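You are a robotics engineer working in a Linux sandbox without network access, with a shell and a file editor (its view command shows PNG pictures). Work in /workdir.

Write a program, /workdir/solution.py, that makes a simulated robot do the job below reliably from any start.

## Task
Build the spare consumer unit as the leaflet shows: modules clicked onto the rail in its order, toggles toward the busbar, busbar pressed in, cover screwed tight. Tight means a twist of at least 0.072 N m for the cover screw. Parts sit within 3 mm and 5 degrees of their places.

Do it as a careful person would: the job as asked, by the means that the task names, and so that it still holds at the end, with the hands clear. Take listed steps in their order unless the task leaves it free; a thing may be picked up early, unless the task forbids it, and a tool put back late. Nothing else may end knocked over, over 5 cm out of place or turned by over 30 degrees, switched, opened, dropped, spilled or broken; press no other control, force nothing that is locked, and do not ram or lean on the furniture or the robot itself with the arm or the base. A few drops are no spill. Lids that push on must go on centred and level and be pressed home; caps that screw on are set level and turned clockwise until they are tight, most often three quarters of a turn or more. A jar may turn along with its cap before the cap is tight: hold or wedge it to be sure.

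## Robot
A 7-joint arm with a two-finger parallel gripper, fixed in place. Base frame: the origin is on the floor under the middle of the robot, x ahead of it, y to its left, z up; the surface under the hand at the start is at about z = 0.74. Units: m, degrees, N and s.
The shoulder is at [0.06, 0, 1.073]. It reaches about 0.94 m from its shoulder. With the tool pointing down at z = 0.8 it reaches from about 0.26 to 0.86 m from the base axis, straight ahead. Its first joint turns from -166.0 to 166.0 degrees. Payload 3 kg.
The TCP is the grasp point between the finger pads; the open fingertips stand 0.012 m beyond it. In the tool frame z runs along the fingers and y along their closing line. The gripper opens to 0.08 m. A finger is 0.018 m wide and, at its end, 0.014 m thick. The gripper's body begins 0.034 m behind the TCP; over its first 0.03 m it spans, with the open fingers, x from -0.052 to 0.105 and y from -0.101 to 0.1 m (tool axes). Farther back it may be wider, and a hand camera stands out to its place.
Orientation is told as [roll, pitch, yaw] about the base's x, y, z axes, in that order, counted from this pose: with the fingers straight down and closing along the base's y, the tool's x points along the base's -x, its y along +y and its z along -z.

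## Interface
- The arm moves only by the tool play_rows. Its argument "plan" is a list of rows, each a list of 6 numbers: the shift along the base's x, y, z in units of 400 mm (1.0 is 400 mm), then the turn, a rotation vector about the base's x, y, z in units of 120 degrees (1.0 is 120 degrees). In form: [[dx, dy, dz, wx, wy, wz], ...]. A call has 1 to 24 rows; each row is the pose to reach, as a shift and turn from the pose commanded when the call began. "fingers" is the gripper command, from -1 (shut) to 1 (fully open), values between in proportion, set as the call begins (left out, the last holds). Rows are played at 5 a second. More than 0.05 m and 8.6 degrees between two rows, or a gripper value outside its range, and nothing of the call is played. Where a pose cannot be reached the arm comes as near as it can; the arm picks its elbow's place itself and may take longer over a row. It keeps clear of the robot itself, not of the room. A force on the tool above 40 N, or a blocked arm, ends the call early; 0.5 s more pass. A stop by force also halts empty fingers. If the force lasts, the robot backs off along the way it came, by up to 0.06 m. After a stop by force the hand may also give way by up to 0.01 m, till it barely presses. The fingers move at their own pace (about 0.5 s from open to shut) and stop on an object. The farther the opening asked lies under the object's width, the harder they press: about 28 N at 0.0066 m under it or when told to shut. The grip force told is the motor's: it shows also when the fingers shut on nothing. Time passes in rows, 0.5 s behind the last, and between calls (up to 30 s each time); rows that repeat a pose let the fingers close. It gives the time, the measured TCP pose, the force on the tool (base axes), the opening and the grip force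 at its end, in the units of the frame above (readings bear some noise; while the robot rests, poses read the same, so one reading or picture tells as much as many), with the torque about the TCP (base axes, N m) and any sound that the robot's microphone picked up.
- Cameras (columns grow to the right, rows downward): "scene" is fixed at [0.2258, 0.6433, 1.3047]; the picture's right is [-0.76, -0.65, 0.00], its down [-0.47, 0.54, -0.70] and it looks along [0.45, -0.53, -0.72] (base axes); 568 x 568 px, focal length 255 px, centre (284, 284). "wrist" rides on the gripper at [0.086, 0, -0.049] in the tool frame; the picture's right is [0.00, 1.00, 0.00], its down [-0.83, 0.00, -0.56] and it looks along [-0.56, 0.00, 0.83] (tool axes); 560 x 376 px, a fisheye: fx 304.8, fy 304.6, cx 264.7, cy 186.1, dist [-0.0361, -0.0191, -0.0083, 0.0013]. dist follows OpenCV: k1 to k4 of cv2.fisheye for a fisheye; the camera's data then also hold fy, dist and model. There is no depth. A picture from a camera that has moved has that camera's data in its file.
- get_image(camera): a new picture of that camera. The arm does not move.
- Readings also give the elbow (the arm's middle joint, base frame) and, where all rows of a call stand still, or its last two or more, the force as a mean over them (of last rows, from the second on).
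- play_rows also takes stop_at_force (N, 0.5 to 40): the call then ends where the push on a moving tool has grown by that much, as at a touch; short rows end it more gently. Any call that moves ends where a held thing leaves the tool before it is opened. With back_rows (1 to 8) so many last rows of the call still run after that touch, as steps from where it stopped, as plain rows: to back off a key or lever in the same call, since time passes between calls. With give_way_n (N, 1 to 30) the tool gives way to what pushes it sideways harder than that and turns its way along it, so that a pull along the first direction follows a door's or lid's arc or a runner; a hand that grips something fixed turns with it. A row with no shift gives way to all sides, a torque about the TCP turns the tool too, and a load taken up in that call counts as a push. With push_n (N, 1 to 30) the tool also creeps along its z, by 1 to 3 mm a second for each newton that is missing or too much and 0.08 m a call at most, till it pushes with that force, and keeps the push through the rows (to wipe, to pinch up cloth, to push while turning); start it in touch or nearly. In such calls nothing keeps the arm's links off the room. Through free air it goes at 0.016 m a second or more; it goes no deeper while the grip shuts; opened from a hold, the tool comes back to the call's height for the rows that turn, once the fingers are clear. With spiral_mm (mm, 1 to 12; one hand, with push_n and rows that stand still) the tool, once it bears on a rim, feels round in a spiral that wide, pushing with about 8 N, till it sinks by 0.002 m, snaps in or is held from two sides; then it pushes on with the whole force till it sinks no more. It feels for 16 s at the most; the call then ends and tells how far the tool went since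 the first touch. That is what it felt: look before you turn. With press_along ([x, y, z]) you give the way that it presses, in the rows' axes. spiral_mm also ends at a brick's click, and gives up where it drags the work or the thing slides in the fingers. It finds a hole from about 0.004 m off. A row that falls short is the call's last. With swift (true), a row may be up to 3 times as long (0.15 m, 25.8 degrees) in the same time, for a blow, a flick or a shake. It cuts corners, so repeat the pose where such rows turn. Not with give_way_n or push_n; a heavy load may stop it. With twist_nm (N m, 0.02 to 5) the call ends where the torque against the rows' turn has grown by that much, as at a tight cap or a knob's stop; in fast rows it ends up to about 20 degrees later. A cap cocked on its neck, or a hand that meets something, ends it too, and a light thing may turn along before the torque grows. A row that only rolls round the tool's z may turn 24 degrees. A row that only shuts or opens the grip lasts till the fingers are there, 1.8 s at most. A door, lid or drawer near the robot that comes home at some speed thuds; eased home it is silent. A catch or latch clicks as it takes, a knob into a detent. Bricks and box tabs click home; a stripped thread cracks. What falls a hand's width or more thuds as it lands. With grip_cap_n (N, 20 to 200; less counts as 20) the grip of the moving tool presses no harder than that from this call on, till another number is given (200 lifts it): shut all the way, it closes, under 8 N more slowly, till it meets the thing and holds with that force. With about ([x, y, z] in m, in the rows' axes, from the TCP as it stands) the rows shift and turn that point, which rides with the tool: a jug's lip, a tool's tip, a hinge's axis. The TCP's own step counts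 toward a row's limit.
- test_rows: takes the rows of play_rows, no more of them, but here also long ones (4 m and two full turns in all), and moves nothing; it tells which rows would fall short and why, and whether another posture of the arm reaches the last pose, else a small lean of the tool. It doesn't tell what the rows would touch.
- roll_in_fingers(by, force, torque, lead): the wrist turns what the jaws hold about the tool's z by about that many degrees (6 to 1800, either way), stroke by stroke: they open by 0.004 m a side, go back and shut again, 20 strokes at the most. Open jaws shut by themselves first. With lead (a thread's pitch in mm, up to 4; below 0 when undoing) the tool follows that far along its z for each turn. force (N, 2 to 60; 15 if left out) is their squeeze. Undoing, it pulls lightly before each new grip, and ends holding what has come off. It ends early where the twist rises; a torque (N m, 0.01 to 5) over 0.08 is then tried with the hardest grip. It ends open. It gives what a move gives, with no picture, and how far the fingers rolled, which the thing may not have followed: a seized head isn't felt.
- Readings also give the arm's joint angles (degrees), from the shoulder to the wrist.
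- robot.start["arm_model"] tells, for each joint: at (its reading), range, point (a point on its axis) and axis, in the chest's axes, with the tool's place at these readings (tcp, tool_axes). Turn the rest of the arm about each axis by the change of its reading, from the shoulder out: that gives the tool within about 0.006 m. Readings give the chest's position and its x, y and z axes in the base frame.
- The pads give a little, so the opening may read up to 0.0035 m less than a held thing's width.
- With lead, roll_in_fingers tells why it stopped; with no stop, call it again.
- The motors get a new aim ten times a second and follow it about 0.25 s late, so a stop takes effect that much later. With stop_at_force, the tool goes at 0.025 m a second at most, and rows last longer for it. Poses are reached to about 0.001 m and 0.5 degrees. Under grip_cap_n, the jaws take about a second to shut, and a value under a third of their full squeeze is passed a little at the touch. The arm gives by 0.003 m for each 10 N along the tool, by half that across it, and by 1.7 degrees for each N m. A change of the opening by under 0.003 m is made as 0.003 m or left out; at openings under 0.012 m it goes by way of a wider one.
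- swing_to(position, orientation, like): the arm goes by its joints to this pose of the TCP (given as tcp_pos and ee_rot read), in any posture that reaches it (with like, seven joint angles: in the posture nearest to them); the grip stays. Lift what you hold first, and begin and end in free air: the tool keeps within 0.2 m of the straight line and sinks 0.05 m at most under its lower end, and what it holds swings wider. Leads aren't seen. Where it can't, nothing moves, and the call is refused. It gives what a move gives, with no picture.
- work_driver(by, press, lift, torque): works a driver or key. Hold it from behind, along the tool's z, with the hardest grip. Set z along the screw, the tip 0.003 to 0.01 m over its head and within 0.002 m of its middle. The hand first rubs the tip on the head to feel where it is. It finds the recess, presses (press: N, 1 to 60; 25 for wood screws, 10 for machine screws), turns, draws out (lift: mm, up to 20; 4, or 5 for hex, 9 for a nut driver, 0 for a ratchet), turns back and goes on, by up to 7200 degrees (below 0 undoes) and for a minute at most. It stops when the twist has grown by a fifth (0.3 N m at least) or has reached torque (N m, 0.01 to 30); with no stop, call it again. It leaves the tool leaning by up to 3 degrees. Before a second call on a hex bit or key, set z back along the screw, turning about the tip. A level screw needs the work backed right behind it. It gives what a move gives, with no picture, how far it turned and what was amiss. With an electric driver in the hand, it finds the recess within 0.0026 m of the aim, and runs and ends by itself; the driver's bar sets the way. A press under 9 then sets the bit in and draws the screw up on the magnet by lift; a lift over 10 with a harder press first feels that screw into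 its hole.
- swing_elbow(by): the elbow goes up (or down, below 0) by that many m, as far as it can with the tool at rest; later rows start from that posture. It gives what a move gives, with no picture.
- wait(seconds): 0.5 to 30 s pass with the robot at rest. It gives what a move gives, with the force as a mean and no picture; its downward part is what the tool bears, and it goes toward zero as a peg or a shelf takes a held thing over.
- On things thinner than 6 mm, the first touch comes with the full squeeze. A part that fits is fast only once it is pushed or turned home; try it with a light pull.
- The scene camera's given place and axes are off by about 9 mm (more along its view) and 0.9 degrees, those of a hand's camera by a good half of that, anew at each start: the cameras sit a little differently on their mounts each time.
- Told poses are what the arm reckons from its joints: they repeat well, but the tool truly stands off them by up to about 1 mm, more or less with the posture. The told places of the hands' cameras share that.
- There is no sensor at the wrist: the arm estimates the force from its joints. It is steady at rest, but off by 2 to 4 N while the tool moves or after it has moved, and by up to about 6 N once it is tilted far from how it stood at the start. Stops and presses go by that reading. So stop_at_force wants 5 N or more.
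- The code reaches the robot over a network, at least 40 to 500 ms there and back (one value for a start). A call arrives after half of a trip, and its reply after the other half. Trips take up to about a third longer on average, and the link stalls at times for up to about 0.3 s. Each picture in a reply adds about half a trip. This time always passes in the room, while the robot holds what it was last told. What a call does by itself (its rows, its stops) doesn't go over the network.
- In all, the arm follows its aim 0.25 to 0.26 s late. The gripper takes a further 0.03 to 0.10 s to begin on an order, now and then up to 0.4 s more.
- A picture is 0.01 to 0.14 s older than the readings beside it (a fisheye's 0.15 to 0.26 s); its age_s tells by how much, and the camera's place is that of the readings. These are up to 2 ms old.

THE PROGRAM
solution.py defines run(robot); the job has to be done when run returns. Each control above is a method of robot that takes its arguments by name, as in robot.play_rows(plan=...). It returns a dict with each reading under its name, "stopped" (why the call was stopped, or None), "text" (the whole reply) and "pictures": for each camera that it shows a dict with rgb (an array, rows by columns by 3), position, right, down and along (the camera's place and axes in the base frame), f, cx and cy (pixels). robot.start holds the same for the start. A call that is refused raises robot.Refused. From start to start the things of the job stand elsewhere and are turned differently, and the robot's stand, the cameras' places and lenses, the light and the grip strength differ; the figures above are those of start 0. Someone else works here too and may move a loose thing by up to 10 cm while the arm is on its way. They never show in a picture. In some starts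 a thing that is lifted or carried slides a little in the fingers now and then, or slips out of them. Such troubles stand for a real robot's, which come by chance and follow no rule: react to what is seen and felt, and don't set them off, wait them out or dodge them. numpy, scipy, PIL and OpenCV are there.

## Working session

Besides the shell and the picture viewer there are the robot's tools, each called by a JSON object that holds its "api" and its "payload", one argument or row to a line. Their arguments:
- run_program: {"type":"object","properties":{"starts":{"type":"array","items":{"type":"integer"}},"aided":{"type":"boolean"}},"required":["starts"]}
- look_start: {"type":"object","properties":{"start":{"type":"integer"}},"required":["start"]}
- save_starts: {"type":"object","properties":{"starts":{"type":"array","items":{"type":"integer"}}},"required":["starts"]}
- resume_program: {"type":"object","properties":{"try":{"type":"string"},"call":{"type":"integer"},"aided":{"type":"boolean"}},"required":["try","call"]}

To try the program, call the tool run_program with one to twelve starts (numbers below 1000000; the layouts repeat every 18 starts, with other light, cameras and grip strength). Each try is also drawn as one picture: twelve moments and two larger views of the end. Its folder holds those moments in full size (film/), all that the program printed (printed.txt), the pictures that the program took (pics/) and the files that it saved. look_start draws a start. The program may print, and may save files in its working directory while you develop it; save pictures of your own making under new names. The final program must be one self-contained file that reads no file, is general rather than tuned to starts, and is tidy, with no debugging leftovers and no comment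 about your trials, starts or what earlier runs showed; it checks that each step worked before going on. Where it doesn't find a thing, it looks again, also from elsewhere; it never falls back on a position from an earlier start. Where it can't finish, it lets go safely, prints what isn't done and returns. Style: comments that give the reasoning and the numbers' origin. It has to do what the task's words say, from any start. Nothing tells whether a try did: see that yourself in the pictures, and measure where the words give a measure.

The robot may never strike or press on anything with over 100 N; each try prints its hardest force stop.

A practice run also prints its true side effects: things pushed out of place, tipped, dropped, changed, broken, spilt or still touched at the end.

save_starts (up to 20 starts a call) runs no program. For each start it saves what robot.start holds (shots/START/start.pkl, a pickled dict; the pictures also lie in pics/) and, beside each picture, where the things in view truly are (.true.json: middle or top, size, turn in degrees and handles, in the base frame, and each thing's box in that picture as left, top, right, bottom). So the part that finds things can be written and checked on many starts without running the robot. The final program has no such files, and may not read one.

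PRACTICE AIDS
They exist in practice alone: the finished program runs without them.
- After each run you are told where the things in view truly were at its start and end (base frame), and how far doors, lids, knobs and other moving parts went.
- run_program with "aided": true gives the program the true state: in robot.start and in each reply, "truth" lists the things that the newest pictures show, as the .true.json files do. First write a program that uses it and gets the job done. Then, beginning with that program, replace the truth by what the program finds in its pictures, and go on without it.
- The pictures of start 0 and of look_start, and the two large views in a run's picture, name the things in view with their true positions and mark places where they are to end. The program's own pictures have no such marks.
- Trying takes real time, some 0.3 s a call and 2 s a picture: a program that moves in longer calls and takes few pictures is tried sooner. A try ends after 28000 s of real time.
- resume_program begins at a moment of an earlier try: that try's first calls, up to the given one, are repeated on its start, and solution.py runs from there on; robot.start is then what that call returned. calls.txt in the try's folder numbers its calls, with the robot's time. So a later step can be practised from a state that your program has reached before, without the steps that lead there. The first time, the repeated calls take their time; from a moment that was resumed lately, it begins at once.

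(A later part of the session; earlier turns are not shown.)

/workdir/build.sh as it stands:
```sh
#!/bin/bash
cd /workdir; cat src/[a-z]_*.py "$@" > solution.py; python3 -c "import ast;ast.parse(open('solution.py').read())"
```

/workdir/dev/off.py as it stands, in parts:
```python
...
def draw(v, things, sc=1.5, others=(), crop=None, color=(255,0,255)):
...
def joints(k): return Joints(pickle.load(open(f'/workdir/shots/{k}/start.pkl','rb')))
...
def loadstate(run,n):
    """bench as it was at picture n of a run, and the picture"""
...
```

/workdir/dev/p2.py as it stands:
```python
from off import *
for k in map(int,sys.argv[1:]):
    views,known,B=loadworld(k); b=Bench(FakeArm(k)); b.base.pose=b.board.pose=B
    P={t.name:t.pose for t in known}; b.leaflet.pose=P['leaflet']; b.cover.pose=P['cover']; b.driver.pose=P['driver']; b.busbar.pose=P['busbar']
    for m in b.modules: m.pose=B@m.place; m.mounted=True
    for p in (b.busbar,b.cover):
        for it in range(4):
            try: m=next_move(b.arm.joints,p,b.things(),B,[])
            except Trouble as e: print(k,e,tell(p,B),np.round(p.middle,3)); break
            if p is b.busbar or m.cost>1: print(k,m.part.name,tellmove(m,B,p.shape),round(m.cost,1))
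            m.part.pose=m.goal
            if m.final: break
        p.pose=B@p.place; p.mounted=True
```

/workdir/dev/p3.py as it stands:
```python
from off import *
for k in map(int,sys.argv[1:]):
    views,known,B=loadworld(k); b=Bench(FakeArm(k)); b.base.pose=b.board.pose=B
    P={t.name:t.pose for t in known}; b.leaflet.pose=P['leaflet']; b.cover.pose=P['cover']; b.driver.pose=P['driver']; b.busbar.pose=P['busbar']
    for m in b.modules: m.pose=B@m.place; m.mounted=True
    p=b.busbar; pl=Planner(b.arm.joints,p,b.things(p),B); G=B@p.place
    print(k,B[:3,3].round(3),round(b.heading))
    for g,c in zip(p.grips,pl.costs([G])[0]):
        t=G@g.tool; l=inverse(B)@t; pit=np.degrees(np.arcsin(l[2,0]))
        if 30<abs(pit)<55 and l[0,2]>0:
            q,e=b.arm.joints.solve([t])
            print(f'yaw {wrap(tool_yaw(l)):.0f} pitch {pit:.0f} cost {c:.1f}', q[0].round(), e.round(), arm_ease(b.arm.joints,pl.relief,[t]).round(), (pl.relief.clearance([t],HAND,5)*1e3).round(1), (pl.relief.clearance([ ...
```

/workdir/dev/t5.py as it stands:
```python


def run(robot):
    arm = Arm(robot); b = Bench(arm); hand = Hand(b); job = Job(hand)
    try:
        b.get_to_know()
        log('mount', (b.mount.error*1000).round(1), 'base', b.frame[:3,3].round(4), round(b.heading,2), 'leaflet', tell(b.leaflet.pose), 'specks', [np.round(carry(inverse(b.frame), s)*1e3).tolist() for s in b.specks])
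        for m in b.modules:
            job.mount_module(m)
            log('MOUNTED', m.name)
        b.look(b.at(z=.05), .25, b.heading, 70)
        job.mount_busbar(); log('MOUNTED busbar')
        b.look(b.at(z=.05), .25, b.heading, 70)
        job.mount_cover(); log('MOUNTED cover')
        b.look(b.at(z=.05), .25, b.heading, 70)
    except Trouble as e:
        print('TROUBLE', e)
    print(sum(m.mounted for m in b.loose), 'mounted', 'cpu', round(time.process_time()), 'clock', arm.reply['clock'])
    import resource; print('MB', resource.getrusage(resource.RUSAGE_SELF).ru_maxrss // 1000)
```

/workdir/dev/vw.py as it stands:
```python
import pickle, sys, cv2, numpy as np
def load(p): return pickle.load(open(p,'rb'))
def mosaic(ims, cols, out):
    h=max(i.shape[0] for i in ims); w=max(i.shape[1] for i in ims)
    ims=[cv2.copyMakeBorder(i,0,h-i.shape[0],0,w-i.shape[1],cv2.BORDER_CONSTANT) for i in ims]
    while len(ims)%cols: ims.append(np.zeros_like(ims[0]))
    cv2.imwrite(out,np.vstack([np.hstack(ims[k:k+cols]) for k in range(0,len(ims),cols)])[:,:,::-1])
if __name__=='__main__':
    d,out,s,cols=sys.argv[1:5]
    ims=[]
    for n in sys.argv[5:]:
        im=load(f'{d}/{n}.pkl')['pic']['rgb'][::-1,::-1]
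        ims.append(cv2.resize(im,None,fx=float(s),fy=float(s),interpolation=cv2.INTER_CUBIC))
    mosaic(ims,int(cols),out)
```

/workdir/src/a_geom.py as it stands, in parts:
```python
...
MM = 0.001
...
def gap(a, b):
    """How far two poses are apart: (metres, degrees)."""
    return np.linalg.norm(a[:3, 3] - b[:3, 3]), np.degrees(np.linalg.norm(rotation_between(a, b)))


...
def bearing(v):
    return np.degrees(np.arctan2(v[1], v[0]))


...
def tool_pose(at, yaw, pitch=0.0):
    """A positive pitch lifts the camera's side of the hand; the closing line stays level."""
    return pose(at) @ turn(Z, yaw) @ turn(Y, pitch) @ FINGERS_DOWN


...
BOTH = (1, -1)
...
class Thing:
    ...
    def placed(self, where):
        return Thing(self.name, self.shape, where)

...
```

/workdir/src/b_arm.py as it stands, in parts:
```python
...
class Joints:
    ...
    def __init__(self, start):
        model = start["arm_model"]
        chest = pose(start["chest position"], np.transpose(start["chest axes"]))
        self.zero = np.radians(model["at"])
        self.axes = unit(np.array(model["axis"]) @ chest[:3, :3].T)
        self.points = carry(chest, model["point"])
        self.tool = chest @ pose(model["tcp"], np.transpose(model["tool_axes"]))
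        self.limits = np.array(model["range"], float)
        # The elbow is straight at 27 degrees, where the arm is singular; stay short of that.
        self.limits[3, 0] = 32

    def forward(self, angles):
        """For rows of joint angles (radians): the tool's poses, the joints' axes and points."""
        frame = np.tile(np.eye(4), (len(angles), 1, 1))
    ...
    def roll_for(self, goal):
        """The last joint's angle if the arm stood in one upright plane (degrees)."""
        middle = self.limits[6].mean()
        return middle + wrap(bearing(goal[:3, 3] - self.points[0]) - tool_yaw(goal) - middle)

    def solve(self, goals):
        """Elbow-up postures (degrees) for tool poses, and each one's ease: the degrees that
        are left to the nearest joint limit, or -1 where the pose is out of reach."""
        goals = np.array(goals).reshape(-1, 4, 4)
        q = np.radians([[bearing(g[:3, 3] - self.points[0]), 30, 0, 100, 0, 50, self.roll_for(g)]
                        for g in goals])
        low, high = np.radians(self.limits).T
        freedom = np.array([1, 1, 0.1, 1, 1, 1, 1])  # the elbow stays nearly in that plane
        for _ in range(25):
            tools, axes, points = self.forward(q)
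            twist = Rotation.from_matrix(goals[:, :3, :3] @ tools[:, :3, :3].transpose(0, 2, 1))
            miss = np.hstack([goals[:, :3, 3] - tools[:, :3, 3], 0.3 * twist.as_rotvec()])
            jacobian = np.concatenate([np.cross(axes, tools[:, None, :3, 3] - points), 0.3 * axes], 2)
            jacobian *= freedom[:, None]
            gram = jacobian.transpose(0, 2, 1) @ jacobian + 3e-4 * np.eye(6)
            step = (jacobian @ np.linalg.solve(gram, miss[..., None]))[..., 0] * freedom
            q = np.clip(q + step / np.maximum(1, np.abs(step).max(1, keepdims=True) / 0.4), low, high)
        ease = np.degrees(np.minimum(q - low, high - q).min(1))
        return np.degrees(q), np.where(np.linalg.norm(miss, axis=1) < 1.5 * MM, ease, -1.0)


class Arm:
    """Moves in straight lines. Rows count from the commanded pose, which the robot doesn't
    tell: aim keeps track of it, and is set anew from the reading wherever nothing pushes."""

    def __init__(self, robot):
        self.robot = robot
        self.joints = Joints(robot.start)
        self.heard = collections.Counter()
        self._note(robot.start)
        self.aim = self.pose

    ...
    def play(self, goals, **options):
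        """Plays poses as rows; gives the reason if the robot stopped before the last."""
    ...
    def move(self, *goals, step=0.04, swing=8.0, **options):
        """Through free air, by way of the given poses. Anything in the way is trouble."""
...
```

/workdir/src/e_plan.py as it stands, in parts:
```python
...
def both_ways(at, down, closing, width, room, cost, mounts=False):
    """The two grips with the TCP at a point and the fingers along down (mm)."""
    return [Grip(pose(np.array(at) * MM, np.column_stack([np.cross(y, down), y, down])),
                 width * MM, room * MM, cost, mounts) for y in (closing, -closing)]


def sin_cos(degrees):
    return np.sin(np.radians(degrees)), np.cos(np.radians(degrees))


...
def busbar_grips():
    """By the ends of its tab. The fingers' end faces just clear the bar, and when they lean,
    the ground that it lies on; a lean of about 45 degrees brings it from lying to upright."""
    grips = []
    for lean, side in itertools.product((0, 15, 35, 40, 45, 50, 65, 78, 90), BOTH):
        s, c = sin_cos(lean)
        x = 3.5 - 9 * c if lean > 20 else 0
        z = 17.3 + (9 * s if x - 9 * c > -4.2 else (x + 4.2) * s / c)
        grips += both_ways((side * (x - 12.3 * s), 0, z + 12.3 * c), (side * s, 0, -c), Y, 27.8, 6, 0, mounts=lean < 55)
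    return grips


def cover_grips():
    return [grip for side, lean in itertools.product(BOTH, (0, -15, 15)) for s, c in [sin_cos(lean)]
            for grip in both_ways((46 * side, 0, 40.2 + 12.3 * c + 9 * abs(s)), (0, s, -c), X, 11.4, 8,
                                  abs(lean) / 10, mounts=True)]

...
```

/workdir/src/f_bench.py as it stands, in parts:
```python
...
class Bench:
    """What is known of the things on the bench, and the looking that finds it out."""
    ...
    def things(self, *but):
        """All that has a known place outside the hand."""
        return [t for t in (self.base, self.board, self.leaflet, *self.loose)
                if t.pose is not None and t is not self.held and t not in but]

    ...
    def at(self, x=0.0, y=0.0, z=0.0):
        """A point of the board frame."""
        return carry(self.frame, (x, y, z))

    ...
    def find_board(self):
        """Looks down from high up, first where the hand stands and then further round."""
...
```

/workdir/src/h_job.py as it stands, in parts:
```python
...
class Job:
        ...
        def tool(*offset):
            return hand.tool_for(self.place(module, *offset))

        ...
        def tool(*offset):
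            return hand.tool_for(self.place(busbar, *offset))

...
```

```bash
cd /workdir; python3 - <<'E'
s=open('src/b_arm.py').read()
a=s.index("    def solve(self, goals):"); b=s.index("class Arm:")
s=s[:a]+'''    def solve(self, goals):
        """Elbow-up postures (degrees) for tool poses, and each one's ease: the degrees that
        are left to the nearest joint limit, or -1 where the pose is out of reach."""
        goals = np.array(goals).reshape(-1, 4, 4)
        angles, ease = self._solve(goals, 50, np.array([1, 1, 0.1, 1, 1, 1, 1]))
        # Where the upright plane won't do, the arm swings its elbow out and bends its wrist back.
        hard = np.flatnonzero(ease < 20)
        if len(hard):
            swung, swung_ease = self._solve(goals[hard], 0, np.array([1, 1, 1, 1, 0.3, 1, 1]))
            better = swung_ease > ease[hard]
            angles[hard[better]], ease[hard[better]] = swung[better], swung_ease[better]
        return angles, ease

    def _solve(self, goals, wrist, freedom):
        q = np.radians([[bearing(g[:3, 3] - self.points[0]), 30, 0, 100, 0, wrist, self.roll_for(g)]
                        for g in goals])
        low, high = np.radians(self.limits).T
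        for _ in range(25):
            tools, axes, points = self.forward(q)
            twist = Rotation.from_matrix(goals[:, :3, :3] @ tools[:, :3, :3].transpose(0, 2, 1))
            miss = np.hstack([goals[:, :3, 3] - tools[:, :3, 3], 0.3 * twist.as_rotvec()])
            jacobian = np.concatenate([np.cross(axes, tools[:, None, :3, 3] - points), 0.3 * axes], 2)
            jacobian *= freedom[:, None]
            gram = jacobian.transpose(0, 2, 1) @ jacobian + 3e-4 * np.eye(6)
            step = (jacobian @ np.linalg.solve(gram, miss[..., None]))[..., 0] * freedom
            q = np.clip(q + step / np.maximum(1, np.abs(step).max(1, keepdims=True) / 0.4), low, high)
        ease = np.degrees(np.minimum(q - low, high - q).min(1))
        return np.degrees(q), np.where(np.linalg.norm(miss, axis=1) < 1.5 * MM, ease, -1.0)


'''+s[b:]
s=s.replace('''        self.limits[3, 0] = 32
''','''        self.limits[3, 0] = 32
        # Straight moves from the upright plane neither turn the elbow under nor flip the wrist.
        self.limits[2], self.limits[4] = (-75, 75), (-95, 95)
''')
open('src/b_arm.py','w').write(s)
E
export OMP_NUM_THREADS=1; ./o p3.py 3 4 2>&1 | grep -v Warn; (./o p2.py 0 1 2 3 4 5 6 7 8 > /tmp/a.txt &  ./o p2.py 9 10 11 12 13 15 16 17 > /tmp/b.txt; wait); cat /tmp/a.txt /tmp/b.txt | sed 's/up\[[^]]*\]//g' | cut -c1-220
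```

```text
  t=G@g.tool; l=inverse(B)@t; pit=np.degrees(np.arcsin(l[2,0]))
3 [0.598 0.2   0.753] 0
yaw 0 pitch -35 cost 1.5 [ 67.  34. -39. 145.   1. -21.  37.] [12.] [12.] [24.7] [7.]
yaw -180 pitch 35 cost 1.6 [  67.   34.  -39.  145.    1.  -21. -143.] [12.] [12.] [24.7] [7.]
yaw 0 pitch -40 cost 2.5 [ 72.  39. -43. 146.   3. -28.  41.] [5.] [5.] [27.2] [5.3]
yaw -180 pitch 40 cost 2.5 [  72.   39.  -43.  146.    3.  -28. -139.] [5.] [5.] [27.2] [5.3]
yaw 0 pitch -45 cost inf [ 23.  23.  -2. 129. -95.  16. 119.] [-1.] [-1.] [23.4] [5.6]
yaw -180 pitch 45 cost inf [ 26.  22.  -3. 132. -95.  22. -25.] [-1.] [-1.] [25.2] [5.6]
yaw 0 pitch -50 cost inf [ 24.  22.  -2. 130. -95.  19. 119.] [-1.] [-1.] [14.3] [6.2]
yaw -180 pitch 50 cost inf [ 28.  22.  -3. 135. -95.  29. -20.] [-1.] [-1.] [29.3] [6.2]
4 [0.352 0.493 0.752] 45
yaw 0 pitch -35 cost 2.0 [ 97.  31. -31. 146.   1. -25.  28.] [8.] [8.] [24.7] [7.]
yaw 180 pitch 35 cost 2.0 [  97.   31.  -31.  146.    1.  -25. -152.] [8.] [8.] [24.7] [7.]
yaw 0 pitch -40 cost inf [101.  36. -34. 147.   3. -32.  31.] [1.] [1.] [27.2] [5.3]
yaw 180 pitch 40 cost inf [ 101.   36.  -34.  147.    3.  -32. -149.] [1.] [1.] [27.2] [5.3]
yaw 0 pitch -45 cost inf [ 61.  23.  -4. 126. -95.  11. 119.] [-1.] [-1.] [23.4] [5.6]
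yaw 180 pitch 45 cost inf [ 65.  22.  -4. 131. -95.  19. -19.] [-1.] [-1.] [25.2] [5.6]
yaw 0 pitch -50 cost inf [ 62.  23.  -4. 127. -95.  13. 119.] [-1.] [-1.] [14.3] [6.2]
yaw 180 pitch 50 cost inf [ 68.  22.  -4. 134. -95.  27. -14.] [-1.] [-1.] [29.3] [6.2]
0 there is no way to take the busbar (-148.9,-67.0,4.2)  yaw-6 [0.449 0.183 0.757]
1 busbar (-147.5,-94.4,4.2)  yaw-28 tool yaw -118 pitch 12 -> (-150.0,180.0,4.2)  yaw-90 tool yaw -180 pitch 12 w28  8.3
1 busbar (-150.0,180.0,4.2)  yaw-90 tool yaw -180 pitch 55 -> (-35.5,9.0,54.7)  yaw-0 tool yaw 0 pitch -35 w28 FINAL 3.7
2 busbar (-200.3,275.6,1.9)  yaw-0 tool yaw -0 pitch 12 -> (-35.5,9.0,54.7)  yaw0 tool yaw 0 pitch -0 w28 FINAL 1.1
3 there is no way to take the busbar (-162.8,90.0,4.2)  yaw66 [0.435 0.29  0.757]
4 there is no way to take the busbar (-171.1,84.7,4.2)  yaw-24 [0.171 0.432 0.756]
5 busbar (-174.1,-70.4,4.2)  yaw121 tool yaw 31 pitch 0 -> (-140.0,240.0,4.2)  yaw-90 tool yaw -180 pitch 0 w28  7.7
5 busbar (-140.0,240.0,4.2)  yaw-90 tool yaw -180 pitch 55 -> (-35.5,9.0,54.7)  yaw0 tool yaw 0 pitch -35 w28 FINAL 3.1
6 there is no way to take the busbar (-116.4,86.0,4.2)  yaw111 [ 0.543 -0.138  0.756]
7 busbar (-170.0,-126.7,4.2)  yaw-20 tool yaw 70 pitch -0 -> (-150.0,180.0,4.2)  yaw-90 tool yaw -0 pitch -0 w28  7.2
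7 busbar (-150.0,180.0,4.2)  yaw-90 tool yaw 180 pitch 55 -> (-35.5,9.0,54.7)  yaw0 tool yaw -0 pitch -35 w28 FINAL 3.6
8 busbar (-207.9,47.4,1.5)  yaw73 tool yaw -17 pitch 35 -> (-35.5,9.0,54.7)  yaw0 tool yaw 0 pitch -35 w28 FINAL 1.5
9 busbar (-189.6,-21.1,5.5)  yaw-85 tool yaw -175 pitch -7 -> (-140.0,300.0,4.2)  yaw-90 tool yaw 180 pitch 0 w28  6.0
9 busbar (-140.0,300.0,4.2)  yaw-90 tool yaw 180 pitch 55 -> (-35.5,9.0,54.7)  yaw0 tool yaw 0 pitch -35 w28 FINAL 2.4
10 busbar (-159.3,106.5,4.2)  yaw-62 tool yaw 28 pitch -0 -> (-150.0,180.0,4.2)  yaw-90 tool yaw 0 pitch 0 w28  6.1
10 busbar (-150.0,180.0,4.2)  yaw-90 tool yaw -180 pitch 55 -> (-35.5,9.0,54.7)  yaw-0 tool yaw 0 pitch -35 w28 FINAL 3.0
11 busbar (-207.8,-103.6,2.1)  yaw-59 tool yaw 31 pitch -12 -> (-140.0,240.0,4.2)  yaw-90 tool yaw 0 pitch 0 w28  9.7
11 busbar (-140.0,240.0,4.2)  yaw-90 tool yaw 180 pitch 55 -> (-35.5,9.0,54.7)  yaw0 tool yaw 0 pitch -35 w28 FINAL 4.0
12 busbar (-187.7,39.1,4.2)  yaw-111 tool yaw 159 pitch 55 -> (-35.5,9.0,54.7)  yaw-0 tool yaw 0 pitch -35 w28 FINAL 2.0
13 busbar (-150.2,0.1,15.9)  yaw-180 tool yaw -180 pitch -0 -> (-35.5,9.0,54.7)  yaw0 tool yaw 0 pitch -0 w28 FINAL 1.0
15 busbar (-198.7,153.1,3.8)  yaw113 tool yaw 23 pitch -2 -> (-140.0,240.0,4.2)  yaw-90 tool yaw -180 pitch -0 w28  7.2
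15 busbar (-140.0,240.0,4.2)  yaw-90 tool yaw -180 pitch 55 -> (-35.5,9.0,54.7)  yaw-0 tool yaw 0 pitch -35 w28 FINAL 3.9
16 there is no way to take the busbar (-186.1,37.4,4.2)  yaw61 [0.158 0.424 0.756]
17 busbar (-187.4,104.0,4.2)  yaw99 tool yaw 9 pitch 12 -> (-150.0,180.0,4.2)  yaw-120 tool yaw 150 pitch 12 w28  6.6
17 busbar (-150.0,180.0,4.2)  yaw-120 tool yaw 150 pitch 55 -> (-35.5,9.0,54.7)  yaw-0 tool yaw 0 pitch -35 w28 FINAL 3.2
```

```bash
cd /workdir; cat > dev/t6.py <<'E'


def run(robot):
    arm = Arm(robot); b = Bench(arm)
    b.find_board()
    for pitch in (0, -25, -35, -40, -45, -50):
        t = tool_pose(b.at(-.047, .009, .16), b.heading, pitch)
        try: arm.move(t)
        except Trouble as e: print(e)
        arm.play([arm.aim] * 5)
        q, e = arm.joints.solve([t])
        print(pitch, np.round(arm.reply['joint angles']).tolist(), 'mine', q[0].round().tolist(), np.round(gap(arm.pose, t), 4), arm.force)
    r = robot.test_rows(plan=[[0, 0, 0, 0, -.2, 0]]); print(r['text'][:400], list(r))
E
./build.sh dev/hooks.py dev/t6.py; (for i in $(seq 40); do sleep 3; ps aux | grep -c robot_link; done | sort | uniq -c > /tmp/ps.txt &) 
```

```text
(no output)
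```

{"api": "run_program", "payload": {
  "starts": [4]
}}

```text
start 4: the program ran to its end; ended at 26 s after 15 calls; force stops 0; side effects: none; picture: runs/010_start4/film.png
truly, at the start (base frame, m): front cover middle [0.563, 0.297, 0.778], turned -45.0 degrees; main switch middle [0.19, 0.682, 0.77], turned 88.0 degrees; safety switch middle [0.14, 0.739, 0.77], turned 80.0 degrees; forty amp breaker middle [0.062, 0.621, 0.79], turned -45.0 degrees; thirty-two amp breaker middle [0.229, 0.638, 0.79], turned -45.0 degrees; sixteen amp breaker middle [-0.001, 0.684, 0.79], turned -45.0 degrees; sixteen amp breaker middle [0.133, 0.55, 0.79], turned -45.0 degrees; six amp breaker middle [0.098, 0.585, 0.79], turned -45.0 degrees; six amp breaker middle [0.087, 0.78, 0.79], turned -45.0 degrees; blank module middle [0.031, 0.653, 0.786], turned -45.0 degrees; busbar middle [0.171, 0.432, 0.756], turned 20.0 degrees; consumer unit board middle [0.317, 0.458, 0.754], turned -45.0 degrees; consumer unit base middle [0.352, 0.493, 0.787], turned -45.0 degrees
truly, at the end (base frame, m): front cover middle [0.563, 0.297, 0.778], turned -45.0 degrees; main switch middle [0.19, 0.682, 0.77], turned 88.0 degrees; safety switch middle [0.14, 0.739, 0.77], turned 80.0 degrees; forty amp breaker middle [0.062, 0.621, 0.79], turned -45.0 degrees; thirty-two amp breaker middle [0.229, 0.638, 0.79], turned -45.0 degrees; sixteen amp breaker middle [-0.001, 0.684, 0.79], turned -45.0 degrees; sixteen amp breaker middle [0.133, 0.55, 0.79], turned -45.0 degrees; six amp breaker middle [0.098, 0.585, 0.79], turned -45.0 degrees; six amp breaker middle [0.087, 0.78, 0.79], turned -45.0 degrees; blank module middle [0.031, 0.653, 0.786], turned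 -45.0 degrees; consumer unit base middle [0.352, 0.493, 0.787], turned -45.0 degrees; consumer unit board middle [0.317, 0.458, 0.754], turned -45.0 degrees; consumer unit leaflet middle [0.482, 0.708, 0.873], turned -44.0 degrees; cross screwdriver middle [0.479, 0.204, 0.767], turned -45.0 degrees
0 [48.0, 11.0, 13.0, 131.0, -4.0, 39.0, 19.0] mine [61.0, 10.0, 0.0, 131.0, 0.0, 38.0, 17.0] [0.0006 0.537 ] [ 0.33  0.04 -0.21]
-25 [58.0, 8.0, -2.0, 143.0, -48.0, 6.0, 58.0] mine [57.0, 8.0, -0.0, 143.0, -46.0, 7.0, 57.0] [0.0005 0.3341] [ 0.12  1.02 -0.35]
-35 [75.0, 11.0, -22.0, 136.0, -100.0, 2.0, 109.0] mine [119.0, 17.0, -54.0, 150.0, 1.0, -13.0, 24.0] [0.0009 0.2841] [-0.4   1.69 -2.1 ]
-40 [-24.0, 51.0, 83.0, 142.0, -117.0, 49.0, 96.0] mine [119.0, 21.0, -54.0, 152.0, 3.0, -20.0, 25.0] [0.0007 0.5197] [-0.13  0.95 -0.07]
-45 [-25.0, 50.0, 83.0, 144.0, -126.0, 50.0, 102.0] mine [120.0, 25.0, -54.0, 153.0, 5.0, -28.0, 27.0] [0.0009 0.2125] [ 0.11  0.83 -0.59]
-50 [-25.0, 53.0, 83.0, 145.0, -134.0, 53.0, 106.0] mine [59.0, 9.0, -2.0, 134.0, -95.0, 12.0, 119.0] [0.0004 0.372 ] [-0.22  0.64 -0.72]
every row is in reach ['stopped', 'text', 'every row is in reach', 'pictures']
```

```bash
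cd /workdir; cat /tmp/ps.txt; python3 - <<'E'
s=open('src/b_arm.py').read()
a=s.index("        angles, ease = self._solve(goals, 50"); b=s.index("        low, high = np.radians(self.limits).T")
s=s[:a]+'''        angles, ease = self._solve(goals, 0, np.array([1, 1, 0.1, 1, 1, 1, 1]))
        ease = np.minimum(ease, np.maximum(110 - np.abs(angles[:, 4]), 12))
        # Where the upright plane won't do, the arm swings its elbow out and bends or flips its
        # wrist. That works, but is never counted as easy.
        for swung in ((0, 0, 0, 0, 0, -50, 0), *((-80 * s, 20, 80 * s, 40, -115 * s, 0, 80 * s) for s in BOTH)):
            hard = np.flatnonzero(ease < 12)
            if len(hard):
                other, other_ease = self._solve(goals[hard], swung, np.ones(7))
                better = other_ease > ease[hard]
                angles[hard[better]], ease[hard[better]] = other[better], np.minimum(other_ease[better], 12)
        return angles, ease

    def _solve(self, goals, swung, freedom):
        q = np.radians(np.add(swung, [[bearing(g[:3, 3] - self.points[0]), 30, 0, 100, 0, 50, self.roll_for(g)]
                                      for g in goals]))
'''+s[b:]
s=s.replace('''        # Straight moves from the upright plane neither turn the elbow under nor flip the wrist.
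        self.limits[2], self.limits[4] = (-75, 75), (-95, 95)
''','''        self.limits[2] = (-100, 100)  # the elbow stays up
''')
open('src/b_arm.py','w').write(s)
E
export OMP_NUM_THREADS=1; time (./o p2.py 0 1 2 3 4 5 6 7 8 > /tmp/a.txt &  ./o p2.py 9 10 11 12 13 15 16 17 > /tmp/b.txt; wait); cat /tmp/a.txt /tmp/b.txt | sed 's/up\[[^]]*\]//g;s/(-35.5,9.0,54.7)//' | cut -c1-220
```

```text
0 there is no way to take the busbar (-148.9,-67.0,4.2)  yaw-6 [0.449 0.183 0.757]
1 busbar (-147.5,-94.4,4.2)  yaw-28 tool yaw -118 pitch 12 -> (-150.0,180.0,4.2)  yaw-120 tool yaw 150 pitch 12 w28  7.2
1 busbar (-150.0,180.0,4.2)  yaw-120 tool yaw 150 pitch 45 ->   yaw-0 tool yaw 0 pitch -45 w28 FINAL 2.6
2 busbar (-200.3,275.6,1.9)  yaw-0 tool yaw -0 pitch 12 ->   yaw0 tool yaw 0 pitch -0 w28 FINAL 1.1
3 there is no way to take the busbar (-162.8,90.0,4.2)  yaw66 [0.435 0.29  0.757]
4 busbar (-171.1,84.7,4.2)  yaw-24 tool yaw -114 pitch 40 ->   yaw0 tool yaw 0 pitch -50 w28 FINAL 4.7
5 busbar (-174.1,-70.4,4.2)  yaw121 tool yaw 31 pitch 0 -> (-140.0,240.0,4.2)  yaw120 tool yaw 30 pitch -0 w28  7.2
5 busbar (-140.0,240.0,4.2)  yaw120 tool yaw 30 pitch 45 ->   yaw0 tool yaw 0 pitch -45 w28 FINAL 2.6
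6 there is no way to take the busbar (-116.4,86.0,4.2)  yaw111 [ 0.543 -0.138  0.756]
7 busbar (-170.0,-126.7,4.2)  yaw-20 tool yaw 70 pitch -0 -> (-150.0,180.0,4.2)  yaw-120 tool yaw -30 pitch -0 w28  6.2
7 busbar (-150.0,180.0,4.2)  yaw-120 tool yaw 150 pitch 45 ->   yaw0 tool yaw -0 pitch -45 w28 FINAL 2.6
8 busbar (-207.9,47.4,1.5)  yaw73 tool yaw -17 pitch 35 ->   yaw0 tool yaw 0 pitch -35 w28 FINAL 2.0
9 busbar (-189.6,-21.1,5.5)  yaw-85 tool yaw -175 pitch 43 ->   yaw0 tool yaw 0 pitch -40 w28 FINAL 3.4
10 busbar (-159.3,106.5,4.2)  yaw-62 tool yaw -152 pitch 40 ->   yaw-0 tool yaw 0 pitch -50 w28 FINAL 3.6
11 busbar (-207.8,-103.6,2.1)  yaw-59 tool yaw -149 pitch 24 -> (-150.0,180.0,4.2)  yaw-120 tool yaw 150 pitch 12 w28  7.5
11 busbar (-150.0,180.0,4.2)  yaw-120 tool yaw 150 pitch 45 ->   yaw0 tool yaw 0 pitch -45 w28 FINAL 2.6
12 busbar (-187.7,39.1,4.2)  yaw-111 tool yaw 159 pitch 40 ->   yaw-0 tool yaw 0 pitch -50 w28 FINAL 3.0
13 busbar (-150.2,0.1,15.9)  yaw-180 tool yaw -180 pitch -0 ->   yaw0 tool yaw 0 pitch -0 w28 FINAL 1.0
15 busbar (-198.7,153.1,3.8)  yaw113 tool yaw 23 pitch 38 ->   yaw-0 tool yaw 0 pitch -50 w28 FINAL 3.6
16 there is no way to take the busbar (-186.1,37.4,4.2)  yaw61 [0.158 0.424 0.756]
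17 busbar (-187.4,104.0,4.2)  yaw99 tool yaw 9 pitch 0 -> (-140.0,240.0,4.2)  yaw120 tool yaw 30 pitch 0 w28  5.9
17 busbar (-140.0,240.0,4.2)  yaw120 tool yaw 30 pitch 40 ->   yaw-0 tool yaw 0 pitch -50 w28 FINAL 2.6
real	0m7.906s
user	0m15.139s
sys	0m0.463s
```

```bash
cd /workdir; python3 - <<'E'
s=open('src/e_plan.py').read()
s=s.replace('''(side * s, 0, -c), Y, 27.8, 6, 0, mounts=lean < 55)
''','''(side * s, 0, -c), Y, 27.8, 6, 0, mounts=lean < 55)
    # Lying, from its back to its prongs' tips, to move it only.
    for side, lean, y in itertools.product(BOTH, (0, -30, 30), (0, -27, 27, -45, 45)):
        s, c = sin_cos(lean)
        width = 16.8 if y else 25.8
        grips += both_ways((side * (3.5 - 12.3 * c - 9 * abs(s)), y - 12.3 * s, width / 2), (side * c, s, 0), Z,
                           width, 5, 1 + abs(y) / 40 + abs(lean) / 10)
''')
open('src/e_plan.py','w').write(s)
E
export OMP_NUM_THREADS=1; time (./o p2.py 0 3 > /tmp/a.txt &  ./o p2.py 6 16 > /tmp/b.txt; wait); cat /tmp/a.txt /tmp/b.txt | sed 's/up\[[^]]*\]//g;s/(-35.5,9.0,54.7)//' | cut -c1-220; cat /tmp/ps.txt;  ./build.sh dev/hooks.py dev/t5.py
```

```text
0 busbar (-148.9,-67.0,4.2)  yaw-6 tool yaw -6 pitch 0 -> (-140.0,240.0,4.2)  yaw-120 tool yaw -120 pitch 0 w17  10.5
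0 busbar (-140.0,240.0,4.2)  yaw-120 tool yaw 150 pitch 45 ->   yaw-0 tool yaw 0 pitch -45 w28 FINAL 2.6
3 busbar (-162.8,90.0,4.2)  yaw66 tool yaw 66 pitch 0 -> (-140.0,240.0,4.2)  yaw120 tool yaw 120 pitch 0 w26  8.9
3 busbar (-140.0,240.0,4.2)  yaw120 tool yaw 30 pitch 45 ->   yaw-0 tool yaw 0 pitch -45 w28 FINAL 2.6
6 busbar (-116.4,86.0,4.2)  yaw111 tool yaw 111 pitch 30 -> (-140.0,240.0,4.2)  yaw120 tool yaw 120 pitch 30 w17  16.9
6 busbar (-140.0,240.0,4.2)  yaw120 tool yaw 30 pitch 45 ->   yaw0 tool yaw 0 pitch -45 w28 FINAL 2.6
16 busbar (-186.1,37.4,4.2)  yaw61 tool yaw 61 pitch -0 -> (-140.0,240.0,4.2)  yaw60 tool yaw 60 pitch -0 w17  9.4
16 busbar (-140.0,240.0,4.2)  yaw60 tool yaw -30 pitch 40 ->   yaw-0 tool yaw 0 pitch -50 w28 FINAL 2.6
     34 1
      6 4
real	0m5.370s
user	0m10.087s
sys	0m0.354s
```

{"api": "run_program", "payload": {
  "starts": [13,3,11,6]
}}

```text
start 13: the program ran to its end; ended at 421 s after 244 calls; force stops 0; side effects: none; picture: runs/011_start13/film.png
truly, at the start (base frame, m): front cover middle [0.634, 0.368, 0.778], turned -45.0 degrees; main switch middle [0.25, 0.759, 0.79], turned -45.0 degrees; safety switch middle [0.2, 0.808, 0.79], turned -45.0 degrees; forty amp breaker middle [0.133, 0.692, 0.79], turned -45.0 degrees; thirty-two amp breaker middle [0.299, 0.709, 0.79], turned -45.0 degrees; sixteen amp breaker middle [0.069, 0.755, 0.79], turned -45.0 degrees; sixteen amp breaker middle [0.204, 0.621, 0.79], turned -45.0 degrees; six amp breaker middle [0.168, 0.656, 0.79], turned -45.0 degrees; six amp breaker middle [0.158, 0.851, 0.79], turned -45.0 degrees; blank module middle [0.101, 0.723, 0.786], turned -45.0 degrees; busbar middle [0.317, 0.458, 0.768], turned -45.0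 degrees
truly, at the end (base frame, m): front cover middle [0.634, 0.368, 0.778], turned -45.0 degrees; main switch middle [0.48, 0.507, 0.797], turned -45.0 degrees; safety switch middle [0.455, 0.533, 0.797], turned -45.0 degrees; forty amp breaker middle [0.436, 0.552, 0.796], turned -45.0 degrees; thirty-two amp breaker middle [0.423, 0.564, 0.797], turned -45.0 degrees; sixteen amp breaker middle [0.398, 0.59, 0.797], turned -45.0 degrees; sixteen amp breaker middle [0.41, 0.577, 0.797], turned -45.0 degrees; six amp breaker middle [0.385, 0.603, 0.797], turned -45.0 degrees; six amp breaker middle [0.158, 0.851, 0.79], turned -45.0 degrees; blank module middle [0.101, 0.724, 0.786], turned -45.0 degrees; busbar middle [0.317, 0.458, 0.768], turned -45.0 degrees; consumer unit base middle [0.423, 0.564, 0.787], turned -45.0 degrees; consumer unit board middle [0.388, 0.529, 0.754], turned -45.0 degrees
truly, parts that move: bench leaf turns from 0 (shut) to 90 (open) degrees: -0 at the start, -0 to -0 on the way, -0 at the end
TROUBLE the arm fell 73 mm and 112 degrees short
7 mounted cpu 59 clock 421.1
MB 634

start 3: the program ran to its end; ended at 175 s after 75 calls; force stops 0; side effects: cu main is still touched; picture: runs/011_start3/film.png
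truly, at the start (base frame, m): front cover middle [0.674, -0.136, 0.778], turned 167.0 degrees; main switch middle [0.687, 0.458, 0.77], turned -6.0 degrees; safety switch middle [0.613, 0.53, 0.79], turned -90.0 degrees; forty amp breaker middle [0.483, 0.495, 0.79], turned -90.0 degrees; thirty-two amp breaker middle [0.613, 0.39, 0.79], turned -90.0 degrees; sixteen amp breaker middle [0.483, 0.585, 0.79], turned -90.0 degrees; sixteen amp breaker middle [0.483, 0.395, 0.79], turned -90.0 degrees; six amp breaker middle [0.483, 0.445, 0.79], turned -90.0 degrees; six amp breaker middle [0.613, 0.59, 0.79], turned -90.0 degrees; blank module middle [0.407, 0.516, 0.761], turned 144.0 degrees; busbar middle [0.435, 0.29, 0.756], turned 66.0 degrees; cover screw middle [0.483, 0.143, 0.756], turned 19.0 degrees; cover screw middle [0.435, -0.127, 0.756], turned 139.0 degrees; cross screwdriver middle [0.483, -0.095, 0.767], turned -90.0 degrees
truly, at the end (base frame, m): front cover middle [0.674, -0.136, 0.778], turned 167.0 degrees; main switch middle [0.627, -0.28, 0.808], turned -60.0 degrees; safety switch middle [0.613, 0.53, 0.79], turned -90.0 degrees; forty amp breaker middle [0.483, 0.495, 0.79], turned -90.0 degrees; thirty-two amp breaker middle [0.613, 0.39, 0.79], turned -90.0 degrees; sixteen amp breaker middle [0.483, 0.585, 0.79], turned -90.0 degrees; sixteen amp breaker middle [0.483, 0.395, 0.79], turned -90.0 degrees; six amp breaker middle [0.483, 0.445, 0.79], turned -90.0 degrees; six amp breaker middle [0.613, 0.59, 0.79], turned -90.0 degrees; blank module middle [0.407, 0.516, 0.761], turned 152.0 degrees; busbar middle [0.435, 0.29, 0.756], turned 66.0 degrees; cross screwdriver middle [0.483, -0.095, 0.767], turned -90.0 degrees
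TROUBLE it is unclear how the main switch sits in the fingers
0 mounted cpu 53 clock 174.2
MB 635

start 11: the program ran to its end; ended at 180 s after 76 calls; force stops 0; side effects: cu main is still touched; picture: runs/011_start11/film.png
truly, at the start (base frame, m): front cover middle [0.598, 0.332, 0.778], turned -45.0 degrees; main switch middle [0.262, 0.763, 0.77], turned 51.0 degrees; safety switch middle [0.171, 0.727, 0.77], turned 51.0 degrees; forty amp breaker middle [0.098, 0.656, 0.79], turned -45.0 degrees; thirty-two amp breaker middle [0.264, 0.674, 0.79], turned -45.0 degrees; sixteen amp breaker middle [0.034, 0.72, 0.79], turned -45.0 degrees; sixteen amp breaker middle [0.168, 0.585, 0.79], turned -45.0 degrees; six amp breaker middle [0.133, 0.621, 0.79], turned -45.0 degrees; six amp breaker middle [0.122, 0.815, 0.79], turned -45.0 degrees; blank module middle [0.066, 0.688, 0.786], turned -45.0 degrees; busbar middle [0.314, 0.309, 0.754], turned -14.0 degrees
truly, at the end (base frame, m): front cover middle [0.598, 0.332, 0.778], turned -45.0 degrees; main switch middle [0.677, 0.14, 0.808], turned -45.0 degrees; safety switch middle [0.171, 0.727, 0.77], turned 50.0 degrees; forty amp breaker middle [0.098, 0.656, 0.79], turned -45.0 degrees; thirty-two amp breaker middle [0.264, 0.674, 0.79], turned -45.0 degrees; sixteen amp breaker middle [0.034, 0.72, 0.79], turned -45.0 degrees; sixteen amp breaker middle [0.168, 0.585, 0.79], turned -45.0 degrees; six amp breaker middle [0.133, 0.621, 0.79], turned -45.0 degrees; six amp breaker middle [0.122, 0.815, 0.79], turned -45.0 degrees; blank module middle [0.066, 0.688, 0.786], turned -45.0 degrees; busbar middle [0.314, 0.309, 0.754], turned -14.0 degrees; cross screwdriver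 middle [0.515, 0.239, 0.767], turned -45.0 degrees
truly, parts that move: bench leaf turns from 0 (shut) to 90 (open) degrees: -0 at the start, -0 to -0 on the way, -0 at the end
TROUBLE it is unclear how the main switch sits in the fingers
0 mounted cpu 52 clock 179.8
MB 639

start 6: the program ran to its end; ended at 292 s after 160 calls; force stops 0; side effects: cu mcb1 is still touched; picture: runs/011_start6/film.png
truly, at the start (base frame, m): front cover middle [0.374, -0.561, 0.778], turned -54.0 degrees; main switch middle [0.759, -0.108, 0.79], turned -135.0 degrees; safety switch middle [0.808, -0.058, 0.79], turned -135.0 degrees; forty amp breaker middle [0.692, 0.009, 0.79], turned -135.0 degrees; thirty-two amp breaker middle [0.709, -0.157, 0.79], turned -135.0 degrees; sixteen amp breaker middle [0.755, 0.072, 0.79], turned -135.0 degrees; sixteen amp breaker middle [0.621, -0.062, 0.79], turned -135.0 degrees; six amp breaker middle [0.656, -0.027, 0.79], turned -135.0 degrees; six amp breaker middle [0.851, -0.016, 0.79], turned -135.0 degrees; blank module middle [0.723, 0.041, 0.786], turned -135.0 degrees; busbar middle [0.543, -0.138, 0.756], turned 66.0 degrees; cover screw middle [0.501, -0.493, 0.749], turned -29.0 degrees
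truly, at the end (base frame, m): front cover middle [0.374, -0.561, 0.778], turned -54.0 degrees; main switch middle [0.507, -0.339, 0.797], turned -135.0 degrees; safety switch middle [0.533, -0.313, 0.797], turned -135.0 degrees; forty amp breaker middle [0.552, -0.294, 0.797], turned -135.0 degrees; thirty-two amp breaker middle [0.711, -0.157, 0.79], turned -135.0 degrees; sixteen amp breaker middle [0.755, 0.072, 0.79], turned -135.0 degrees; sixteen amp breaker middle [0.621, -0.062, 0.79], turned -135.0 degrees; six amp breaker middle [0.656, -0.027, 0.79], turned -135.0 degrees; six amp breaker middle [0.851, -0.016, 0.79], turned -135.0 degrees; blank module middle [0.723, 0.041, 0.786], turned -135.0 degrees; busbar middle [0.543, -0.138, 0.756], turned 66.0 degrees; consumer unit base middle [0.564, -0.281, 0.787], turned -135.0 degrees; consumer unit board middle [0.529, -0.246, 0.754], turned -135.0 degrees; consumer unit leaflet middle [0.733, -0.451, 0.873], turned -135.0 degrees
TROUBLE stopped in row 4: the held thing left the tool; the commanded pose is now the measured one
3 mounted cpu 54 clock 291.9
MB 641
```

```bash
cd /workdir; tail -n +14 runs/011_start13/log.txt | grep -v 'feel False\|take True\|heard: snap\|measure' | cut -c1-170 | sed 's/up\[[^]]*\]//g' | tail -48 | grep -v 'move .*FINAL'; tail -4 runs/011_start13/log.txt | cut -c1-300; for k in 3 11 6; do echo; tail -7 runs/011_start$k/log.txt | cut -c1-260; done
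```

```text
[141s v23]   feel True (0.1,-80.5,8.0)  yaw0.1 F [-2.1 -0.2  0.1]
[147s v23]   press True (1.0,-80.7,6.6)  yaw0.1 F [-2.  -0.8  1.7]
[150s v23] MOUNTED main switch
[154s v24] move safety switch (15.0,330.1,37.6)  yaw0.1 (15.0,332.1,60.0) y90 p-12 -> (0.0,-45.0,44.2)  yaw-0.0 (0.0,-43.0,66.5) y90 p
[165s v26]   sighting 0.37 [-0.1  0.7  0. ] [0.  0.4 0.2]
[172s v27]   sighting 0.56 [-0.5  0.6  0.3] [-0.   0.2  0.1]
[172s v27] inspect 0.56 slid 0.6 [-0.  0. -0.] [0. 0. 0.]
[183s v27]   feel True (1.1,-44.3,7.5)  yaw0.1 F [-0.7  0.6  2.6]
[189s v27]   press True (0.6,-44.7,6.6)  yaw0.1 F [-0.1  1.2  0.6]
[192s v27] MOUNTED safety switch
[196s v28] move green breaker (-115.0,295.2,37.6)  yaw-0.1 (-115.0,297.2,58.4) y90 p0 -> (0.0,-18.0,44.2)  yaw-0.0 (0.0,-16.0,64.9) y
[209s v30]   sighting 0.48 [-0.9  0.5  0.4] [ 0.4 -0.3  0.5]
[216s v31]   sighting 0.64 [-1.4  0.8  0.7] [0.2 0.7 0.5]
[216s v31] inspect 0.64 slid 0.9 [0. 0. 0.] [0. 0. 0.]
[226s v31]   feel True (0.8,-17.3,7.8)  yaw0.2 F [-1.4 -1.5  1.3]
[234s v31]   press True (0.7,-17.8,6.8)  yaw0.1 F [-0.3  0.8  2.9]
[237s v31] MOUNTED green breaker
[241s v32] move red breaker (14.9,190.3,37.7)  yaw-0.1 (14.9,192.3,58.4) y90 p0 -> (0.0,-0.0,44.2)  yaw-0.0 (0.0,2.0,64.9) y90 p0 w45
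[255s v34]   sighting 0.6 [-1.   0.9  0.4] [ 0.4  0.8 -0. ]
[261s v35]   sighting 0.6 [-1.2  0.9  0.5] [0.5 0.5 0.2]
[261s v35] inspect 0.6 slid 0.4 [0. 0. 0.] [0. 0. 0.]
[270s v35]   feel True (0.6,0.7,7.9)  yaw-0.0 F [-0.9 -0.9  3.1]
[277s v35]   press True (0.8,0.3,6.5)  yaw-0.1 F [ 1.8 -0.9  2. ]
[280s v35] MOUNTED red breaker
[284s v36] move blue breaker (-115.1,195.2,37.6)  yaw-0.0 (-115.1,197.2,58.4) y90 p0 -> (0.0,18.0,44.1)  yaw-0.0 (0.0,20.0,64.9) y90 
[296s v38]   sighting 0.62 [-0.3  0.6  0.2] [0.  0.4 0.3]
[301s v39]   sighting 0.65 [-0.6  0.7  0.3] [0.3 0.4 0.8]
[301s v39] inspect 0.65 slid 0.4 [-0.  0. -0.] [0. 0. 0.]
[312s v39]   feel True (0.8,18.9,7.5)  yaw-0.2 F [-0.8 -0.8  3.6]
[318s v39]   press True (0.7,18.5,6.4)  yaw-0.1 F [-1.9 -1.5  3. ]
[322s v39] MOUNTED blue breaker
[325s v40] move blue breaker (-115.0,385.1,37.6)  yaw0.1 (-115.0,387.1,58.4) y90 p-0 -> (0.0,36.0,44.1)  yaw-0.0 (0.0,38.0,64.9) y90 p
[338s v42]   sighting 0.44 [-1.6  0.4  0.7] [0.4 2.1 0.1]
[345s v43]   sighting 0.66 [-0.7  0.8  0.3] [0.2 0.3 0.4]
[345s v43] inspect 0.66 slid 1.4 [ 0.9  0.4 -0.4] [-0.2 -1.8  0.2]
[356s v43]   feel True (0.6,37.3,8.3)  yaw0.2 F [-1.3 -1.   3.2]
[362s v43]   press True (0.3,36.7,6.8)  yaw-0.2 F [-0.8 -1.3  2.6]
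[365s v43] MOUNTED blue breaker
[368s v44] move yellow breaker (-115.0,245.2,37.7)  yaw-0.0 (-115.0,247.2,58.4) y90 p0 -> (-0.0,54.0,44.1)  yaw-0.0 (0.0,56.0,64.9) y
[382s v46]   sighting 0.54 [-0.6  0.9  0.4] [ 0.   0.5 -0. ]
[387s v47]   sighting 0.62 [-0.9  0.9  0.5] [0.1 0.7 0.1]
[387s v47] inspect 0.62 slid 0.4 [0. 0. 0.] [0. 0. 0.]
[398s v47]   feel True (0.8,54.8,7.7)  yaw-0.0 F [-2.3 -2.4  1.6]
[406s v47]   press True (0.8,54.4,6.5)  yaw-0.1 F [-2.1 -0.5  3. ]
[409s v47] MOUNTED yellow breaker
[412s v48] move yellow breaker (14.9,390.7,37.6)  yaw0.5 (14.9,390.7,56.0) y-180 p35 -> (-20.0,210.0,37.6)  yaw90.0 (-20.0,210.0,56.0
[421s v48] move TROUBLE the arm fell 73 mm and 112 degrees short
[421s v48] take TROUBLE the arm fell 73 mm and 112 degrees short
[409s v47] MOUNTED yellow breaker
[412s v48] move yellow breaker (14.9,390.7,37.6) up[-0.0, -0.0, 1.0] yaw0.5 (14.9,390.7,56.0) y-180 p35 -> (-20.0,210.0,37.6) up[-0.0, 0.0, 1.0] yaw90.0 (-20.0,210.0,56.0) y-90 p35 w17 cost 4.9 
[421s v48] move TROUBLE the arm fell 73 mm and 112 degrees short
[421s v48] take TROUBLE the arm fell 73 mm and 112 degrees short

[137s v23]   feel True (30.5,-442.5,5.7) up[-0.0, -1.0, -0.0] yaw179.9 F [ 1.  -0.9 -1. ]
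[144s v24] move main switch (30.4,-480.1,5.7) up[-0.0, -1.0, -0.0] yaw179.9 (30.4,-503.6,5.7) y-90 p45 -> (30.0,-480.0,25.6) up[-0.0, -0.0, 1.0] yaw30.0 (30.0,-480.0,49.2) y120 p-45 w45 cost 4.7 
[155s v25]   measure main switch 2 0.8 (30.8,-479.7,5.7) up[-0.0, -1.0, 0.0] yaw-179.9
[159s v25]   feel False (30.8,-503.1,5.2) y-90 p45 F [ 0.3 -0.1 -1.9]
[164s v26]   sighting 0.78 [-0.2  0.   0. ] [-0.2 -0.4 -0.3]
[166s v26] take True w 0.0449
[174s v27] inspect 0.06 slid 1.7 [0. 0. 0.] [0. 0. 0.]

[142s v23]   feel True (-69.4,-442.1,6.8) up[-0.0, -1.0, -0.0] yaw-179.9 F [-0.4  1.6  1.1]
[151s v24] move main switch (-69.3,-479.8,6.7) up[-0.0, -1.0, -0.0] yaw-179.9 (-69.3,-503.3,6.6) y-90 p45 -> (-70.0,-480.0,25.6) up[0.0, 0.0, 1.0] yaw-0.0 (-70.0,-480.0,49.2) y90 p-45 w45 cost 4.7 
[160s v25]   measure main switch 2 0.78 (-70.3,-479.2,5.7) up[-0.0, -1.0, 0.0] yaw-179.6
[165s v25]   feel False (-69.5,-502.6,5.2) y-90 p45 F [2.8 0.3 1.9]
[169s v26]   sighting 0.84 [-0.3  0.2 -0.1] [ 0.5 -0.3 -0.4]
[171s v26] take True w 0.0446
[180s v27] inspect 0.03 slid 1.1 [0. 0. 0.] [0. 0. 0.]

[277s v44] move red breaker (15.2,190.1,37.6) up[0.0, 0.0, 1.0] yaw0.1 (15.2,192.1,58.4) y90 p-0 -> (0.0,-0.0,44.1) up[0.0, 0.0, 1.0] yaw0.0 (0.0,2.0,64.9) y90 p-0 w45 cost 0.0 FINAL
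[282s v45]   measure red breaker 2 0.68 (14.7,190.1,37.7) up[0.0, -0.0, 1.0] yaw0.2
[286s v45]   feel False (14.9,192.1,58.3) y90 p-0 F [-0.5  1.   0.1]
[290s v46]   sighting 0.62 [-1.1 -0.4 -0.1] [-0.5  0.2  0.4]
[292s v46]     ! stopped in row 4: the held thing left the tool; the commanded pose is now the measured one F [-1.2  1.4  0. ] w 0.0 q [-6.6, 38.0, -7.6, 99.4, 6.5, 42.6, -62.4]
[292s v46] move TROUBLE stopped in row 4: the held thing left the tool; the commanded pose is now the measured one
[292s v46] take TROUBLE stopped in row 4: the held thing left the tool; the commanded pose is now the measured one
```

```bash
cd /workdir; cat > dev/i1.py <<'E'
from off import *
ims=[]
for a in sys.argv[1:]:
    r,n=a.split(':')
    b,v=loadstate(r,int(n))
    ts=[b.held.placed(v.tool@b.in_hand)] if b.held else b.things()
    ims.append(draw(v,ts,1,b.things() if b.held else ()))
mosaic(ims,2,'/workdir/pics/a.png')
E
./o i1.py 011_start3:26 011_start3:27 011_start11:27 011_start13:42
```

```text
(no output)
```

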